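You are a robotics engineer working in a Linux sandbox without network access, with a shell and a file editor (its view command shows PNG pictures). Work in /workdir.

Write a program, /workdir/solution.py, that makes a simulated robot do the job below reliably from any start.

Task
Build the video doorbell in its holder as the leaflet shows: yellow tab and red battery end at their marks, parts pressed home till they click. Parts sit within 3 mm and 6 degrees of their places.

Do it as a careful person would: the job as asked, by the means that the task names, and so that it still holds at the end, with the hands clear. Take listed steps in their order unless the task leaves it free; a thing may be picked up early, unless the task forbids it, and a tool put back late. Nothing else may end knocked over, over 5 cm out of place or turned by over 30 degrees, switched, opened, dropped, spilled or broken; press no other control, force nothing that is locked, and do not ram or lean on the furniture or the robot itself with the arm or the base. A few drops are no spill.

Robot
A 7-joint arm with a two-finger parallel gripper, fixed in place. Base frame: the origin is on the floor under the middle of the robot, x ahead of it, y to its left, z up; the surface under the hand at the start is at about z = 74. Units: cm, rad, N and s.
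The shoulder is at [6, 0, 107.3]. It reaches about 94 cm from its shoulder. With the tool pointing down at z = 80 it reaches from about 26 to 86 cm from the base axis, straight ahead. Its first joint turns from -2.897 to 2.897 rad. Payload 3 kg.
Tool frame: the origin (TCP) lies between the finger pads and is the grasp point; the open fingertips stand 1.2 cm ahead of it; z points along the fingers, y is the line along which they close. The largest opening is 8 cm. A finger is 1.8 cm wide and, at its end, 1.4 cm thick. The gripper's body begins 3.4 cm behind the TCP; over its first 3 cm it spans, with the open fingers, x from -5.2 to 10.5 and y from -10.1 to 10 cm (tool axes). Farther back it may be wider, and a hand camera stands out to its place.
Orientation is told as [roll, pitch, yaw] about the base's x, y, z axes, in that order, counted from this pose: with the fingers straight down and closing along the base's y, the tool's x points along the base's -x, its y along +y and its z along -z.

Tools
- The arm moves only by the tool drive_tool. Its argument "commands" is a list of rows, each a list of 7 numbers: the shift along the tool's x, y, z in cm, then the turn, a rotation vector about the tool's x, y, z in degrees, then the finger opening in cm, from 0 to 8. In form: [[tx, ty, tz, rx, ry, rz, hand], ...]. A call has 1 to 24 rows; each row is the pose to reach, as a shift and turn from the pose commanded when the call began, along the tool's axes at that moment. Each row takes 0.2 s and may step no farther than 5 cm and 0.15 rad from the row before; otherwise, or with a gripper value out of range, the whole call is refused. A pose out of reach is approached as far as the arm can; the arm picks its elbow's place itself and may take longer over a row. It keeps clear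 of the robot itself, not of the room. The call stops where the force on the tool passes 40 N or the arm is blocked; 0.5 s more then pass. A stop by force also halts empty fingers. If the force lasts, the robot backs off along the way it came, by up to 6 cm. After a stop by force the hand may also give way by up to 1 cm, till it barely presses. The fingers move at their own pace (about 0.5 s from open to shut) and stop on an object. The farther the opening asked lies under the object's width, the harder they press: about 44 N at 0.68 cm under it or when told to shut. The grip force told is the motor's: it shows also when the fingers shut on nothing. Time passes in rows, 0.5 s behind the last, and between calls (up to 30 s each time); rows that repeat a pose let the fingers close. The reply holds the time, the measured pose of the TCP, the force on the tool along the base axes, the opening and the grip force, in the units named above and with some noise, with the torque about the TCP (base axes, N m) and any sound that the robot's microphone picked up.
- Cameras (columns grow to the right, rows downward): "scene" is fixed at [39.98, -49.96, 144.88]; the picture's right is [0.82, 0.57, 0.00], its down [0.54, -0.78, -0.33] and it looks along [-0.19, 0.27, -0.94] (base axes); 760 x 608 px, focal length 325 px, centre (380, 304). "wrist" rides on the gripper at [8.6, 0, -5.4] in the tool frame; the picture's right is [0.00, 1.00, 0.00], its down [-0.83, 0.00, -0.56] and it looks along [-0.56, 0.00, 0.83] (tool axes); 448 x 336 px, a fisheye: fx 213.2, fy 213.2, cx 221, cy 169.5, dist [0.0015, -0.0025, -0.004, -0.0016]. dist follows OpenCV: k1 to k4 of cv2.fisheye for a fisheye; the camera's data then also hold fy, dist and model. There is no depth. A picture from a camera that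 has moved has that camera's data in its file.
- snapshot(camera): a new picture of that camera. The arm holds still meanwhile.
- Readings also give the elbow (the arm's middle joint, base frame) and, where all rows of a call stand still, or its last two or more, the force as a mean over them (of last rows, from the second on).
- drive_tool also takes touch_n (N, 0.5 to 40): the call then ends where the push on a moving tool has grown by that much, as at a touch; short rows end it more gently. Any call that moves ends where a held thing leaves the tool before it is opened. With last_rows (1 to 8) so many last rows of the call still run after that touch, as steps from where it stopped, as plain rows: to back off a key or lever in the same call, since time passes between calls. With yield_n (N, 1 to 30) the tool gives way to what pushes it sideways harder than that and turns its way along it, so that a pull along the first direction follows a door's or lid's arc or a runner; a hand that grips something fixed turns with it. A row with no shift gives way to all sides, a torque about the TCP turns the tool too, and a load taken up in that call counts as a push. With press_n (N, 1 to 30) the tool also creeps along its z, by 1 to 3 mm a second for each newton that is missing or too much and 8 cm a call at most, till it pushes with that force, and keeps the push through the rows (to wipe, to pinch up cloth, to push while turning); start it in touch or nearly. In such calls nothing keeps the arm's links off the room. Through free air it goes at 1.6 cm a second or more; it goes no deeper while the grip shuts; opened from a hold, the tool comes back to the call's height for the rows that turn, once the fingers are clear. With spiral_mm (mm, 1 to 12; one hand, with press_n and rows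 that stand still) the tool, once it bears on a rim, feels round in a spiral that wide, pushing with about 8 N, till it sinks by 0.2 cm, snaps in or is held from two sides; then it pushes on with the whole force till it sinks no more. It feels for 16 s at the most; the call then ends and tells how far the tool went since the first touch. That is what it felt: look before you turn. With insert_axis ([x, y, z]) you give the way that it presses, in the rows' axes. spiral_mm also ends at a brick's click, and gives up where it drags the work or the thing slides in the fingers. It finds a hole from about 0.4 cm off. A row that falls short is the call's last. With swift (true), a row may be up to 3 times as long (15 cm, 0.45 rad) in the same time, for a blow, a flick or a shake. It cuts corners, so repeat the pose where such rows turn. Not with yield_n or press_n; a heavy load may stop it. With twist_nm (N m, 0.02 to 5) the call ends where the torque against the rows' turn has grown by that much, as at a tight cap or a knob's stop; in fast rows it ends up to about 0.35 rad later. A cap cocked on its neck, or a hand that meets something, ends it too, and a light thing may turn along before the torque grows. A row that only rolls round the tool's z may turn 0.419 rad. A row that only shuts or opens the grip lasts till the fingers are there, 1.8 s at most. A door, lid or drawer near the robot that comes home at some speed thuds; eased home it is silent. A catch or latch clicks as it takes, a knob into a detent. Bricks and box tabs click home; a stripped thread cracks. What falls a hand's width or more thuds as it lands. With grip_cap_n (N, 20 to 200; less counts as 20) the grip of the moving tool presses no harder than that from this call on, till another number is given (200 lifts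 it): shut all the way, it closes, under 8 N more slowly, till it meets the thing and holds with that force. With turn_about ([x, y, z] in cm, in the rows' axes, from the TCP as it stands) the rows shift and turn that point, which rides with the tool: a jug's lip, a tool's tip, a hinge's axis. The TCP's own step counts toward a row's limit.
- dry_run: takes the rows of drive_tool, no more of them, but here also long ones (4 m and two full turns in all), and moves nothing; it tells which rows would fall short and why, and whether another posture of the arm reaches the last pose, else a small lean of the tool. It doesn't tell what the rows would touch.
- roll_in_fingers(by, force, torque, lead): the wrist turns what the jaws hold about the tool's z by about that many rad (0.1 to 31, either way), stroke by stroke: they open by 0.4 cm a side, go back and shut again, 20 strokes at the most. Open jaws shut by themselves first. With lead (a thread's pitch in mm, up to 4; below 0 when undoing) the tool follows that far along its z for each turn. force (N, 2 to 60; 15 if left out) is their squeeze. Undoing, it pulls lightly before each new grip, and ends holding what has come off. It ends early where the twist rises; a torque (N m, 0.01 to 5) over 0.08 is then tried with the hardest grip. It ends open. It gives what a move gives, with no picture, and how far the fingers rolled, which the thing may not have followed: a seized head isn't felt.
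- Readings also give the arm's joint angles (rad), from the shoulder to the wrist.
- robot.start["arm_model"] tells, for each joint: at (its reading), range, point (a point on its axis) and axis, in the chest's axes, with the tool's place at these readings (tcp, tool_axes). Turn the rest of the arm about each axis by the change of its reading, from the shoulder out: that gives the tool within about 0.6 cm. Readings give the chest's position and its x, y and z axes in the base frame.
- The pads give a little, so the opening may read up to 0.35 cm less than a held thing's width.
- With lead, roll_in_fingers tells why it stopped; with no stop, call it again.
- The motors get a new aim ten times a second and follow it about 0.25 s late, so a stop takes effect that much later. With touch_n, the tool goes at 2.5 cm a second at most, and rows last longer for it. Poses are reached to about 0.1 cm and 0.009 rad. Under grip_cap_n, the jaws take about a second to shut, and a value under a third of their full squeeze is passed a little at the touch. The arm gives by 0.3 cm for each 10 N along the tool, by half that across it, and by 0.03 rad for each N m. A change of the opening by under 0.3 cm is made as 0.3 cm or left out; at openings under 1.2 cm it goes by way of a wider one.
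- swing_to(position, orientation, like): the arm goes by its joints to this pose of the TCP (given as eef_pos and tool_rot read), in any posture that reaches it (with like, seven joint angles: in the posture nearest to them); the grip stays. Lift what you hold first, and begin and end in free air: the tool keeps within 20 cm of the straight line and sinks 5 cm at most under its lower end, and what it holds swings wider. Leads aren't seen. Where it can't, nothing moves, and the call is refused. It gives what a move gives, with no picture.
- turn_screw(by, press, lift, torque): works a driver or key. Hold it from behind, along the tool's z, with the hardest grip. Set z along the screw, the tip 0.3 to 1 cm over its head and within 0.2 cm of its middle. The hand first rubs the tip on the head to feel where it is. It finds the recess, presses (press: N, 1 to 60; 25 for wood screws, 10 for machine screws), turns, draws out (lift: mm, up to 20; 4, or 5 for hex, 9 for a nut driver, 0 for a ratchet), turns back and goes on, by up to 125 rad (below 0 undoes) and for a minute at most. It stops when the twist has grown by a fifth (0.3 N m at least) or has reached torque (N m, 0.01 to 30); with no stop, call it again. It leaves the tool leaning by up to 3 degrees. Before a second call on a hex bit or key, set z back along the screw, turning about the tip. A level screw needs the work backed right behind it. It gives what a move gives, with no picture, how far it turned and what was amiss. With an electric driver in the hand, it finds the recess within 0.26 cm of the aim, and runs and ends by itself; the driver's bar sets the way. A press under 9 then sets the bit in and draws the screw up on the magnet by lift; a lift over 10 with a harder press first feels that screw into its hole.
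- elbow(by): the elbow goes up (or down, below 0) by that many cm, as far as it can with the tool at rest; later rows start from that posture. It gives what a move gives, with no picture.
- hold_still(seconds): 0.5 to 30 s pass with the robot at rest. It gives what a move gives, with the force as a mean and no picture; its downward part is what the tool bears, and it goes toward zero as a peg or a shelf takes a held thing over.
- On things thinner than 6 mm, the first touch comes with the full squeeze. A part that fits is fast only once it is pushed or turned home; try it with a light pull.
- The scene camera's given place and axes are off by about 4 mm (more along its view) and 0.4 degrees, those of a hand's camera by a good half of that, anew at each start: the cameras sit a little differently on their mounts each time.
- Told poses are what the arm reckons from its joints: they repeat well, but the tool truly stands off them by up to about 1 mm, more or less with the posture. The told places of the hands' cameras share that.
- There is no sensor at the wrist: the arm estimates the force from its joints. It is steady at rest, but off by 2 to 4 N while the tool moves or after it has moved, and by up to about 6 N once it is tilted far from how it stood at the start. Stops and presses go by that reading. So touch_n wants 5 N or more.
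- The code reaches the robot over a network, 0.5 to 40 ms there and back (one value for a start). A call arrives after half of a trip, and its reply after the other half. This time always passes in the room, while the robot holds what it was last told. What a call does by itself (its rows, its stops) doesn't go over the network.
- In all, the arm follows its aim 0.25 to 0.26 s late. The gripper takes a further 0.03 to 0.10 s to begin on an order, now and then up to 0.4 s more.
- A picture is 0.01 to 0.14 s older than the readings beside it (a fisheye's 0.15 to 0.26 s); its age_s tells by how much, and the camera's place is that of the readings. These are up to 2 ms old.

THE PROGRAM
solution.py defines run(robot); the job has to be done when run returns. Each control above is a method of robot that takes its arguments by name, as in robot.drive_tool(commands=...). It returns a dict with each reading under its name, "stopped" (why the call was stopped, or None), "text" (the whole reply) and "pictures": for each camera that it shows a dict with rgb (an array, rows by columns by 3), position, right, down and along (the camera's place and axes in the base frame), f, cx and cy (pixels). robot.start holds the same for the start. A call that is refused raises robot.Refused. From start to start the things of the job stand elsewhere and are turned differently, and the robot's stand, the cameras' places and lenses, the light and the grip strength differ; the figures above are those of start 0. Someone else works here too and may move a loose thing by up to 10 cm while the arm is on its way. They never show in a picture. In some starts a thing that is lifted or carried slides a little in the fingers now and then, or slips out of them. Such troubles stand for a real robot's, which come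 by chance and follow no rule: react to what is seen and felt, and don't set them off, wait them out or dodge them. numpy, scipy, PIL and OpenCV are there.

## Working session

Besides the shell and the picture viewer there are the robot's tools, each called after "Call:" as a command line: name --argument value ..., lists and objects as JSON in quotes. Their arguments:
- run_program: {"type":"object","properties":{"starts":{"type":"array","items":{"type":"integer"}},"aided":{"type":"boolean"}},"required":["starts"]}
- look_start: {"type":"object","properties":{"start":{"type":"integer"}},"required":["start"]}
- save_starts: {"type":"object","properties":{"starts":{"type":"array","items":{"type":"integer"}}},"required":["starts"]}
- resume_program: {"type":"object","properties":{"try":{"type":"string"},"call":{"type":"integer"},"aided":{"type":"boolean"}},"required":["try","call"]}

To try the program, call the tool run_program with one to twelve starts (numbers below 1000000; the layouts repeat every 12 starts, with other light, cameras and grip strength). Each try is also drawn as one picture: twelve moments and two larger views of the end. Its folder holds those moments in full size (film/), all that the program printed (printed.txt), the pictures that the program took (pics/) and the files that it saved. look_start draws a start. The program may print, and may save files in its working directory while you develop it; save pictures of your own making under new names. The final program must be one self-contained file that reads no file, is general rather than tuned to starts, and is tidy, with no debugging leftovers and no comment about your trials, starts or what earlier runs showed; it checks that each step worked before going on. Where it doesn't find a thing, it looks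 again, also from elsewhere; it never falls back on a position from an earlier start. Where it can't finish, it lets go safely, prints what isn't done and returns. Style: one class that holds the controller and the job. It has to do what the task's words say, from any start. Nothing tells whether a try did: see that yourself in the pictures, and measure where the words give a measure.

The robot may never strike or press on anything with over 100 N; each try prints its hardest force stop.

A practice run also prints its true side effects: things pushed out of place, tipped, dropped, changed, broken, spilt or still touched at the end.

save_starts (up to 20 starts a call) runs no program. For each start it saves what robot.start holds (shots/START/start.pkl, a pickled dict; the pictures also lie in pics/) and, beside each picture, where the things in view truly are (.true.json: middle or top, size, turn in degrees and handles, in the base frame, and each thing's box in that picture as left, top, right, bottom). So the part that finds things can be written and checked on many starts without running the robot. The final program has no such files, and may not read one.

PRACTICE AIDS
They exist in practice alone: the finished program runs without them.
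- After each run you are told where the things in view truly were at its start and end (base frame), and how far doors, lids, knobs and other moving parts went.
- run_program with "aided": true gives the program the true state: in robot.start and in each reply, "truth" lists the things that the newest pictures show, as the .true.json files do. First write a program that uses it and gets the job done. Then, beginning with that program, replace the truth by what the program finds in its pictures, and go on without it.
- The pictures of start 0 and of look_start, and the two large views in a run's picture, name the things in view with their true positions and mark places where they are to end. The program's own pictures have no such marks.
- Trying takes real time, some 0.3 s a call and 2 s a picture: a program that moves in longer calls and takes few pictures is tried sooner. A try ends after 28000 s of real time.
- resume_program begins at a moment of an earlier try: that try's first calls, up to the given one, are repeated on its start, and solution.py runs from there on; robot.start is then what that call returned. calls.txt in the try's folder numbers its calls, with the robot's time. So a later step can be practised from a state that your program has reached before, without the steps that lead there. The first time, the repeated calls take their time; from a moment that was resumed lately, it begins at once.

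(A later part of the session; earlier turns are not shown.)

View /workdir/v/a.png

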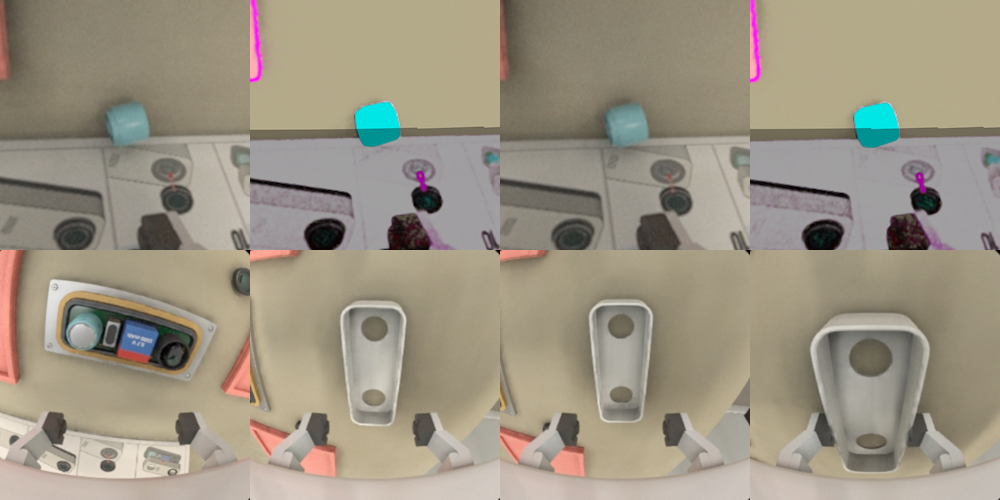

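```bash
cd /workdir; ls; wc -l src/*; cat src/a_head.py src/b_motion.py
```

```text
dev
pics
runs
shots
solution.py
src
start0
v
  305 src/a_head.py
  163 src/b_motion.py
  462 src/c_vision.py
  168 src/d_search.py
  267 src/e_job.py
 1365 total
"""Builds the video doorbell in its holder, guided by the wrist camera and by touch.

Units are cm, rad and N.  A pose is a 4 x 4 matrix in the base frame.  The frame of a
thing has its origin in the middle of its underside, with z up; in the finished doorbell
all frames are parallel, and x points from the lens to the button.
"""
import re
from contextlib import suppress
from itertools import product
from types import SimpleNamespace as Record

import cv2
import numpy as np
from scipy.spatial.transform import Rotation

TABLE_Z = 74.0
TRAY_FLOOR, TRAY_RIM = 0.8, 1.7
SHOULDER = np.array([6.0, 0.0, 107.3])
UPPER_ARM, FOREARM, FOREARM_KINK = 32.7, 39.3, 0.215
NEAREST, FARTHEST = 33.0, 92.0                  # the level distances from the shoulder at which the hand can work
WORK_RADIUS = 60.0                              # how far from the holder a part may lie
SIDEWAYS = 50.0                                 # how far the hand may look from either side of the holder
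FINGERTIP = 1.2                                 # ahead of the TCP
CARRY_HEIGHT = 5.4                              # over the table, clear of all that lies on it
HOVER = 6.5                                     # how far before a grasp the hand takes its last look
STIFFNESS = 23.0                                # of the arm, N per cm
BENDING = 0.16                                  # how far a downward push bends the arm outward, per cm of its give
UP = np.array([0.0, 0.0, 1.0])
TOOL_DOWN = np.diag([-1.0, 1.0, -1.0, 1.0])     # the tool's axes at roll = pitch = yaw = 0

# Colours as (log G, log R/G, log B/G) relative to the lit table: name, middle and spread.
TRAY_TONE = (-0.2, 0.57, 0.1)
COLOURS = [
    ("ground", (-0.08, 0.0, 0.0), (0.2, 0.03, 0.04)),
    ("ground", (-0.7, -0.02, 0.02), (0.3, 0.035, 0.04)),
    ("tray", TRAY_TONE, (0.22, 0.06, 0.04)),
    ("tray", (-0.9, 0.57, 0.11), (0.4, 0.1, 0.06)),
    ("blend", (-0.1, 0.27, 0.09), (0.3, 0.12, 0.06)),
    ("dark", (-1.1, -0.07, 0.17), (0.4, 0.07, 0.06)),
    ("dark", (-1.5, 0.2, 0.18), (0.35, 0.13, 0.04)),
    ("pale", (0.3, -0.07, 0.16), (0.3, 0.04, 0.045)),
    ("green", (-0.45, -0.44, -0.15), (0.25, 0.17, 0.1)),
    ("blue", (-0.25, -0.3, 0.6), (0.3, 0.2, 0.12)),
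    ("teal", (-0.15, -0.4, 0.22), (0.35, 0.1, 0.05)),
    ("red", (-0.72, 0.95, 0.09), (0.22, 0.12, 0.09)),
    ("yellow", (0.05, 0.16, -0.24), (0.2, 0.05, 0.08)),
    ("yellow", (-0.2, 0.08, -0.65), (0.4, 0.08, 0.22)),
]
HUES, MEANS, SPREADS = (np.array(column) for column in zip(*COLOURS))
# How much a pixel of some colour speaks for a surface; colours not named count as -1, a blend as 0.
SURFACES = {
    "nothing": dict.fromkeys(HUES, 0),
    "vague": dict.fromkeys(HUES, 0),            # not even its border can be relied on
    "unknown": dict.fromkeys(HUES, 0),
    "around": {"ground": 0, "tray": 0, "red": -0.3},
    "shade": {"ground": 0.5, "tray": 0.5, "red": 0, "dark": -0.3},
    "mirror": {"pale": 0.3, "ground": 0, "tray": 0, "red": 0, "dark": -0.2},    # pale where it faces up
    "tray": {"tray": 1, "red": 0.7, "dark": 0, "pale": 0, "green": 0, "blue": 0, "teal": 0},
    "dark": {"dark": 1, "green": 0, "pale": -0.5},
    "glass": {"dark": 1, "teal": 0.7, "green": 0.3, "pale": 0},
    "pale": {"pale": 1, "dark": -0.5},
    "green": {"green": 1, "dark": 0, "yellow": 0, "teal": 0, "pale": -0.1},
    "blue": {"blue": 1, "pale": 0, "teal": 0},
    "teal": {"teal": 1, "dark": 0, "pale": 0},
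    "bore": {"teal": 0.7, "dark": 0.3, "ground": 0, "tray": 0, "red": 0, "green": 0, "pale": 0},
    "red": {"red": 1, "tray": -0.2},
    "yellow": {"yellow": 2, "green": -0.5},
    "print": {"pale": 1, "dark": 0.3, "green": 0.3, "blue": 0.3, "teal": 0.3},
}
LABELS = list(SURFACES)
VAGUE, AROUND, MIRROR, SOLID = (LABELS.index(name) for name in ("vague", "around", "mirror", "tray"))
VOTES = np.float32([[{"blend": 0, **votes}.get(hue, -1) for votes in SURFACES.values()] for hue in HUES])


def frame(shift=(0, 0, 0), turn=(0, 0, 0)):
    """The pose with this origin and this rotation vector."""
    pose = np.eye(4)
    pose[:3, :3] = cv2.Rodrigues(np.array(turn, float))[0]
    pose[:3, 3] = shift
    return pose


def carry(pose, points):
    """Points given in a frame, told in the frame's parent."""
    return np.asarray(points) @ pose[:3, :3].T + pose[:3, 3]


def unit(vectors):
    return vectors / np.maximum(np.linalg.norm(vectors, axis=-1, keepdims=True), 1e-9)


def wrap(angle):
    return (angle + np.pi) % (2 * np.pi) - np.pi


def heading(angle):
    return np.array([np.cos(angle), np.sin(angle), 0.0])


def azimuth(place):
    return np.arctan2(place[1] - SHOULDER[1], place[0] - SHOULDER[0])


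def distance_out(places):
    return np.linalg.norm((places - SHOULDER)[..., :2], axis=-1)


def tilt(pose):
    """The angle between a frame's z and the vertical."""
    return np.arccos(np.clip(pose[2, 2], -1, 1))


def tool_pose(place, yaw, lean=(0, 0, 0)):
    """The tool pointing down, turned about the vertical and then leant by a level rotation vector."""
    return frame(place, lean) @ frame(turn=yaw * UP) @ TOOL_DOWN


def lattice(*ranges, step):
    """Points that fill a box."""
    ticks = [np.linspace(low, high, int(np.ceil((high - low) / step)) + 1) for low, high in ranges]
    return np.stack(np.meshgrid(*ticks), axis=-1).reshape(-1, 3)


def block(half, heights, side, top=None, at=(0, 0), corner=0.05, hole=None):
    """An upright prism on a circle or a rounded rectangle.

    `hole` is (wall thickness, height of its floor).
    """
    if np.isscalar(half):
        half, corner = (half, half), half
    core = (np.array(half) - corner) * [[1, 1], [-1, 1], [-1, -1], [1, -1]]
    step = max(0.25, max(half) / 20)
    points, normals = [], []
    for k in range(4):
        start, end = core[k], core[(k + 1) % 4]
        arc = np.linspace(0, np.pi / 2, int(np.ceil(corner * np.pi / 2 / step)), endpoint=False)
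        line = np.linspace(start, end, int(np.ceil(np.linalg.norm(end - start) / step)), endpoint=False)
        angles = k * np.pi / 2 + np.r_[arc, np.full(len(line), np.pi / 2)]
        normals.append(np.c_[np.cos(angles), np.sin(angles)])
        points.append(np.r_[np.tile(start, (len(arc), 1)), line] + corner * normals[-1] + at)
    points, normals = np.vstack(points), np.vstack(normals)
    if hole:
        wall, floor = hole
        hole = block(np.subtract(half, wall), (floor, heights[1]), side, top, at, max(corner - wall, 0.05))
    return Record(rims=np.array([np.c_[points, np.full(len(points), z)] for z in heights]),
                  normals=np.c_[normals, np.zeros(len(normals))], half=np.array(half), corner=corner,
                  at=np.array(at), heights=heights, hole=hole,
                  side=LABELS.index(side), top=LABELS.index(top or side))


# The things as blocks, from the bottom up.
SHAPES = {
    "holder": [
        block((9.1, 4.01), (0, 0.83), "unknown", "pale", corner=0.2),
        block((7.54, 3.25), (0.88, 1.58), "unknown", "yellow", corner=1.99),
        block((6.94, 2.65), (1.58, 1.63), "glass", corner=1.4),
        block(0.15, (2.03, 2.04), "yellow", at=(-2.5, 1.4)),
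        block(0.15, (2.03, 2.04), "yellow", at=(2.7, 1.4))],
    "tray": [
        block((11.6, 9.1), (-0.01, TRAY_FLOOR), "tray"),
        block((12.5, 10), (0, TRAY_RIM), "tray", hole=(0.9, TRAY_FLOOR))],
    "leaflet foot": [
        block((25, 5.5), (-0.02, -0.01), "around", at=(0, 4)),
        block((21, 4.7), (-0.01, 0), "print", at=(0, 4.8)),
        block((27, 1), (0, 0.01), "vague", at=(0, 10))],
    "leaflet": [
        block((21.1, 15.5), (-17, 0), "print", at=(0, 15))],
    "shell": [
        block((6.6, 2.3), (1.5, 2.1), "unknown", corner=1.0, hole=(0.35, 1.5))],
    "snag": [
        block((0.9, 0.7), (-0.5, 0), "unknown")],
    "board": [
        block((6.09, 1.91), (0, 0.18), "green", corner=0.73),
        block((0.81, 0.44), (0.18, 0.19), "red", at=(-0.6, 1.3)),
        block(1.59, (0.2, 0.58), "dark", at=(-4.2, 0)),
        block(1.3, (0.58, 0.59), "vague", at=(-4.2, 0)),
        block((1.73, 1.9), (0.2, 0.63), "vague", at=(-0.6, 0), hole=(0.18, 0.2)),
        block((0.8, 1.47), (0.2, 0.75), "vague", at=(1.9, -0.33), hole=(0.18, 0.2)),
        block(0.45, (0.2, 1.32), "pale", at=(4.2, 0))],
    "module": [
        block(0.75, (-0.04, -0.03), "vague"),
        block(1.22, (-0.02, -0.01), "dark"),
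        block(1.27, (0, 0.88), "green", "dark"),
        block((0.15, 0.31), (0.72, 0.89), "yellow", at=(-1.16, -0.44), corner=0.1),
        block((0.69, 1.06), (0.9, 1.92), "dark", corner=0.69),
        block(0.46, (1.92, 1.93), "glass", at=(0, 0.39))],
    "battery": [
        block((1.43, 1.17), (0, 1.67), "blue", at=(0, -0.42)),
        block((1.43, 0.42), (0, 1.67), "red", at=(0, 1.17))],
    "speaker": [
        block((0.54, 1.11), (0, 1.58), "mirror", "pale"),
        block((0.38, 0.92), (1.62, 1.63), "dark", corner=0.38)],
    "button": [
        block(0.58, (-0.02, -0.01), "vague"),
        block(1.02, (0, 1.89), "mirror", "pale")],
    "light ring": [
        block(1.16, (-0.02, -0.01), "bore"),
        block(1.45, (0, 2.02), "teal"),
        block(1.24, (2.02, 2.43), "teal"),
        block(1.12, (2.43, 2.44), "bore")],
    "seal": [
        block(1.3, (-0.02, -0.01), "shade"),
        block(1.58, (0, 1.63), "dark", hole=(0.22, 0))],
    "cover": [
        block((6.79, 2.49), (0, 2.39), "mirror", "pale", corner=1.2),
        block(1.92, (2.42, 2.43), "dark", at=(-4.2, 0)),
        block(1.38, (2.42, 2.43), "unknown", at=(-4.2, 0)),
        block(1.36, (2.36, 2.37), "unknown", at=(4.2, 0))],
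    "bezel": [
        block(1.66, (0.35, 1.08), "dark", "glass")],
}
# The colour by which a thing is spotted, and the turn after which it looks the same (0 if round).
LOOKS = {
    "holder": ("yellow", np.pi), "tray": ("tray", np.pi), "board": ("green", 2 * np.pi),
    "module": ("dark", 2 * np.pi), "battery": ("blue", 2 * np.pi), "speaker": ("dark", np.pi),
    "button": ("pale", 0), "light ring": ("teal", 0), "seal": ("dark", 0),
    "cover": ("pale", 2 * np.pi), "bezel": ("dark", 0),
}

# The ways in which a small part may lie, as rotation vectors.
POSTURES = np.pi * np.array([(0, 0, 0), (0.15, 0, 0), (0.5, 0, 0), (1, 0, 0), (0.7, 0, 0),
                             (0, 0.5, 0), (-0.5, 0, 0), (0, -0.5, 0)])
POSTURE_COUNTS = {"board": 1, "cover": 1, "seal": 3, "button": 5, "light ring": 5, "bezel": 5, "speaker": 6}
# Of two end faces alike in shape, the one with a pattern: 0 for the underside, 1 for the top.
PATTERNED = {"battery": 1, "button": 0}
PLAUSIBLE, CONVINCING = 0.9, 1.35               # scores of a fit to the pictures
LEAFLET_SLOPE = np.radians(60)
# The turns that bring the fingers' line of closing along each axis of a part.
X, Y, Z = frame(turn=(0, 0, -np.pi / 2)), np.eye(4), frame(turn=(np.pi / 2, 0, 0))


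def grip(across, width, at, depth, leeway=0.0):
    """A hold on a part: the closing direction (None for any), the width met, a point between the pads
    that the fingertips pass by `depth`, and how far that point may shift along the gripped faces."""
    return Record(across=across, width=width, at=np.array(at, float), depth=depth, leeway=leeway)


def endwise(height):
    """A hold on a toppled part by its top and its underside."""
    return grip(Z, height, (0, 0, height / 2), 0.3)


def fitting(seat, rim, lodged, clicks, *grips):
    """How a part goes in: its seat in the holder's frame, the height at which it lands if it misses the
    way in, and the height under which it has found it. Only the first grip leaves room for the fingers."""
    return Record(seat=np.array(seat, float), rim=rim, lodged=lodged, clicks=clicks, grips=grips)


# The parts in the leaflet's order.
PARTS = {
    "board": fitting((0, 0, 1.5), 2.1, 2.0, False, grip(Y, 3.6, (-0.6, 0, 0.5), 0.25, 1.3),
                     grip(None, 0.8, (4.2, 0, 1.0), 0.4), grip(None, 3.1, (-4.2, 0, 0.4), 0.1)),
    "module": fitting((-4.2, 0, 1.7), 2.1, 1.95, True, grip(X, 1.35, (0, 0, 1.65), 0.3, 0.3),
                      grip(Y, 2.1, (0, 0, 1.65), 0.3), grip(None, 2.5, (0, 0, 0.6), 0.35), endwise(1.92)),
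    "battery": fitting((-0.58, 0.02, 1.7), 2.2, 1.98, True, grip(Y, 3.15, (0, 0, 1.35), 0.55, 0.9),
                       grip(X, 2.85, (0, 0, 1.35), 0.55, 1.0), endwise(1.67)),
    "speaker": fitting((1.92, -0.3, 1.7), 2.3, 1.98, False, grip(Y, 2.2, (0.2, 0, 1.3), 0.5),
                       grip(X, 1.1, (0, 0, 1.3), 0.5, 0.7), endwise(1.6)),
    "button": fitting((4.2, 0, 2.4), 2.85, 2.68, True, grip(None, 2.05, (0, 0, 1.5), 0.7), endwise(1.9)),
    "light ring": fitting((4.2, 0, 1.7), 4.3, 1.95, False, grip(None, 2.8, (0, 0, 1.6), 0.4), endwise(2.43)),
    "seal": fitting((-4.2, 0, 2.1), 3.6, 3.0, False, grip(None, 0.35, (0, 1.4, 1.35), 0.3), endwise(1.63)),
    "cover": fitting((0, 0, 1.7), 4.3, 1.98, True, grip(Y, 4.95, (0, 0, 2.0), 1.0, 4.5)),
    "bezel": fitting((-4.2, 0, 3.85), 4.2, 4.08, True, grip(None, 3.25, (0, 0, 0.87), 0.25), endwise(1.08)),
}
# How a grasp may depart from a grip: the widest range of each departure and its cost per unit.
DEPARTURES = {
    "turn": (np.pi, 0), "pitch": (np.pi, 0), "twist": (0.6, 3), "roll": (0.25, 4), "along": (1, 0.7),
    "aside": (0.5, 2), "off": (0.35, 1), "shallower": (0.9, 1.2), "wider": (0.35, 0.5),
}
RANGES, COSTS = np.array(list(DEPARTURES.values())).T

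# A finger's sections along the tool: z, half width along x, inner and outer y from the pad.
FINGER = [(1.25, 0.95, -0.05, 1.45), (-0.9, 1.0, -0.05, 1.6), (-2.2, 1.1, 1.0, 3.0), (-3.6, 1.2, 0.3, 3.0)]
FINGER_POINTS = np.vstack([lattice((-0.9, 0.9), (0, 1.4), (0, FINGERTIP), step=0.62),
                           lattice((-1, 1), (0.5, 2.6), (-2.4, -1.4), step=1.1)])
# The hand, the camera, the box opposite it and the flange.
BODY_POINTS = np.vstack([lattice((-2.6, 2.6), (-10.1, 10.1), (-3.4, -3.4), step=1.8),
                         *(block((2.8, 10.1), (-9.5, -6.5), "pale", corner=1).rims[:, ::3]),
                         lattice((6.6, 10.6), (-2, 2), (-8.4, -4.4), step=2),
                         lattice((-5.3, -5.3), (-2.5, 2.5), (-9, -5), step=1.7),
                         lattice((9.5, 9.5), (-2, 2), (-16, -12), step=2),
                         *(block(5, (-18, -12), "pale").rims[:, ::8])])


class Doorbell:
    """Drives the arm, finds the things in its pictures and fits the parts one by one."""

    def __init__(self, robot):
        self.robot = robot
        self.reading = robot.start
        self.tool = self.measured()             # the pose last commanded
        self.hand = 8.0                         # the opening last commanded
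        self.clicked = False
        self.random = np.random.default_rng(0)
        self.cast = None                        # the table's hue in this light
        self.mount = None                       # the wrist camera's pose on the tool
        self.poses = {}
        self.upward = {}                        # where the z of a part should point after it was set down
        self.trays = []
        self.snags = []                         # unseen things that a fingertip met
        self.loose = list(PARTS)
        self.held = None
        self.work_views = []                    # the holder as it looked before the present part
        self.tries = 0                          # to pick a part, since the fingers last held one
        self.setback = None                     # what ended the last attempt

    # ------------------------------------------------------------------ moving

    def measured(self):
        turn = Rotation.from_euler("xyz", self.reading["tool_rot"]).as_rotvec()
        return frame(self.reading["eef_pos"], turn) @ TOOL_DOWN

    @staticmethod
    def yaw_and_lean(pose):
        """The inverse of tool_pose, with the yaw that the last joint reaches without passing its stop."""
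        axis = np.cross(-UP, pose[:3, 2])
        lean = unit(axis) * np.arctan2(np.linalg.norm(axis), -pose[2, 2])
        level = frame(turn=-lean) @ pose @ TOOL_DOWN
        middle = azimuth(pose[:3, 3]) + np.pi / 4
        return middle + wrap(np.arctan2(level[1, 0], level[0, 0]) - middle), lean

    def line(self, start, end, step):
        """Poses from one to another, at most `step` cm and one row's turn apart."""
        (yaw0, lean0), (yaw1, lean1) = self.yaw_and_lean(start), self.yaw_and_lean(end)
        shift, turn = end[:3, 3] - start[:3, 3], abs(yaw1 - yaw0) + np.linalg.norm(lean1 - lean0)
        count = int(np.ceil(max(1, np.linalg.norm(shift) / step, turn / 0.14)))
        return [tool_pose(start[:3, 3] + t * shift, yaw0 + t * (yaw1 - yaw0), lean0 + t * (lean1 - lean0))
                for t in np.arange(1, count + 1) / count]

    def drive(self, poses, **options):
        """Runs through poses and tells whether the last was reached. Raises if a held part is lost."""
        for first in range(0, len(poses), 24):
            rows = np.linalg.inv(self.tool) @ poses[first:first + 24]
            turns = Rotation.from_matrix(rows[:, :3, :3]).as_rotvec(degrees=True)
            self.reading = self.robot.drive_tool(
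                commands=np.c_[rows[:, :3, 3], turns, np.full(len(rows), self.hand)].tolist(), **options)
            self.tool = self.tool @ rows[-1]
            for sound in re.findall("snap|click|pop", str(self.reading.get("heard"))):
                self.clicked = sound != "pop"
            stopped = bool(self.reading["stopped"]) or any(key.startswith("out of reach") for key in self.reading)
            if stopped:
                break
        error = np.linalg.inv(self.tool) @ self.measured()
        share = 1.0 if stopped or np.linalg.norm(error[:3, 3]) > 0.12 else 0.5
        self.tool = self.tool @ frame(share * error[:3, 3], share * Rotation.from_matrix(error[:3, :3]).as_rotvec())
        if self.held and self.reading["opening"] < 0.4 * self.held.width:
            name, self.held = self.held.name, None
            self.poses[name] = frame((*self.tool[:2, 3], TABLE_Z))
            raise RuntimeError(f"the {name} slipped out of the fingers")
        return not stopped

    def move(self, goal, step=3.0, **options):
        return self.drive(self.line(self.tool, goal, step) + [goal] * 2, **options)

    def stay(self, rows, **options):
        return self.drive([self.tool] * rows, **options)

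    def rise(self, distance, step=2.0):
        self.move(frame(distance * UP) @ self.tool, step)

    def feel(self, goal, step, force, slack):
        """Goes toward a pose till it touches something, and tells whether it came within `slack`.

        The arm's sense of force errs now and then, so an earlier touch has to repeat.
        """
        for last in (False, True):
            self.move(goal, step, touch_n=force)
            lack = (goal - self.measured())[:3, 3]
            if last or np.linalg.norm(lack) < slack:
                return np.linalg.norm(lack) < slack
            self.move(frame(-0.5 * unit(lack)) @ self.tool)

    def travel(self, goal):
        """Goes to a pose over the things on the table, around the arm's own base and clear of the leaflet."""
        def outside(pose):
            return frame(max(0, NEAREST - distance_out(pose[:3, 3])) * heading(azimuth(pose[:3, 3]))) @ pose

        inward = -heading(azimuth(self.poses.get("holder", goal)[:3, 3]))
        room = min(1.0, self.clearance([self.tool]), self.clearance([goal])) - 0.1
        step, routes = 3.0 if self.held else 4.6, []
        straight = [self.tool, *self.line(self.tool, goal, step)]
        for detour in (0, 4, 8, 14):
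            aside = frame(detour * (inward + 0.3 * UP))
            marks = [self.tool, *(outside(aside @ pose) for pose in straight), goal]
            routes.append([pose for start, end in zip(marks, marks[1:]) for pose in self.line(start, end, step + 0.2)])
            if self.clearance(routes[-1]) >= room:
                break
        if not self.drive(max(routes, key=self.clearance) + [goal]):
            self.unwind()
            raise RuntimeError("the arm was stopped on its way")

    def unwind(self):
        """Raises the hand upright, and swings a wrist that has flipped back to its usual posture."""
        self.move(tool_pose(self.tool[:3, 3] + 4 * UP, self.yaw_and_lean(self.tool)[0]))
        if abs(self.reading["joint angles"][4]) > 1.5:
            angle = azimuth(self.tool[:3, 3])
            self.reading = self.robot.swing_to(position=(SHOULDER + 48 * heading(angle)).tolist(),
                                               orientation=[0, 0, angle], like=[angle, 0, 0, 2.2, 0, 1, 0])
            self.tool = self.measured()

    # ------------------------------------------------------------------ room for the hand

    @staticmethod
    def distance(shape, points):
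        """How far points, given in a shape's frame, are from it; below 0 inside."""
        def outline(part):
            off = np.abs(points[..., :2] - part.at) - part.half + part.corner
            return np.linalg.norm(np.maximum(off, 0), axis=-1) + np.minimum(off.max(-1), 0) - part.corner

        distances = []
        for part in shape:
            across = np.maximum(outline(part), -outline(part.hole)) if part.hole else outline(part)
            above = np.maximum(part.heights[0] - points[..., 2], points[..., 2] - part.heights[1])
            distances.append(np.hypot(np.maximum(across, 0), np.maximum(above, 0))
                             + np.minimum(np.maximum(across, above), 0))
        return np.min(distances, axis=0)

    def room_at(self, points, far=2.0):
        """The distance from each point to the nearest thing on the table, up to `far`."""
        things = [*self.poses.items(), *product(["tray"], self.trays), *product(["snag"], self.snags)]
        room = np.full(points.shape[:-1], far)
        for name, pose in things:
            corners = carry(pose, self.corners(name))
            near = points[..., 2] < corners[:, 2].max() + far
            near[near] = ((points[near] > corners.min(0) - far) & (points[near] < corners.max(0) + far)).all(1)
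            room[near] = np.minimum(room[near], self.distance(SHAPES[name], carry(np.linalg.inv(pose), points[near])))
        return room

    def rooms(self, poses, openings):
        """The room that the hand and what it holds have in each pose; the body counts as larger."""
        poses = np.array(poses)
        own = [BODY_POINTS, FINGER_POINTS, FINGER_POINTS * [1, -1, 1]]
        if self.held:
            own.append(carry(self.held.pose, self.corners(self.held.name)[::5]))
        sides = np.concatenate([np.full(len(points), side) for points, side in zip(own, (0, 0.5, -0.5, 0))])
        own = np.vstack(own) + np.multiply.outer(np.multiply.outer(openings, sides), (0, 1, 0))
        points = own @ poses[:, :3, :3].transpose(0, 2, 1) + poses[:, None, :3, 3]
        room = np.minimum(self.room_at(points), points[..., 2] - TABLE_Z + 0.1)
        room[:, :len(BODY_POINTS)] -= 0.4
        return room.min(1)

    def clearance(self, poses, opening=None):
        return self.rooms(poses, self.reading["opening"] if opening is None else opening).min()

    @staticmethod
    def corners(name):
        return np.vstack([part.rims.reshape(-1, 3) for part in SHAPES[name]])

    @staticmethod
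    def wrist(pose):
        """The place where the forearm ends."""
        flange = carry(pose, (0, 0, -21))
        outward = flange - SHOULDER
        return flange - 8.8 * unit(outward - pose[:3, 2] * (outward @ pose[:3, 2]))

    def strain(self, pose):
        """0 for a pose that the arm takes with ease, 1 and more for one that it cannot take.

        The arm may be too short, its last joint may meet a stop, or its wrist may flip over, as it
        does when the tool leans aside while it points along the forearm.
        """
        reach, pointing = self.wrist(pose) - SHOULDER, pose[:3, 2]
        stretch, side = np.linalg.norm(reach), unit(np.cross(UP, reach))
        forearm = np.arccos(min(1, (stretch ** 2 + FOREARM ** 2 - UPPER_ARM ** 2) / (2 * stretch * FOREARM)))
        bend = np.arctan2(pointing @ np.cross(side, reach), pointing @ reach) - forearm - FOREARM_KINK
        least_bend = min(4 * abs(pointing @ side) - 0.5, 0.3 * abs(pointing @ side))
        twist = abs(self.yaw_and_lean(pose)[0] - azimuth(pose[:3, 3]) - np.pi / 4)
        return max(0, (stretch - 69.5) / 1.7, (twist - 2.3) / 0.4, 1 + (least_bend - bend) / 0.15)
```

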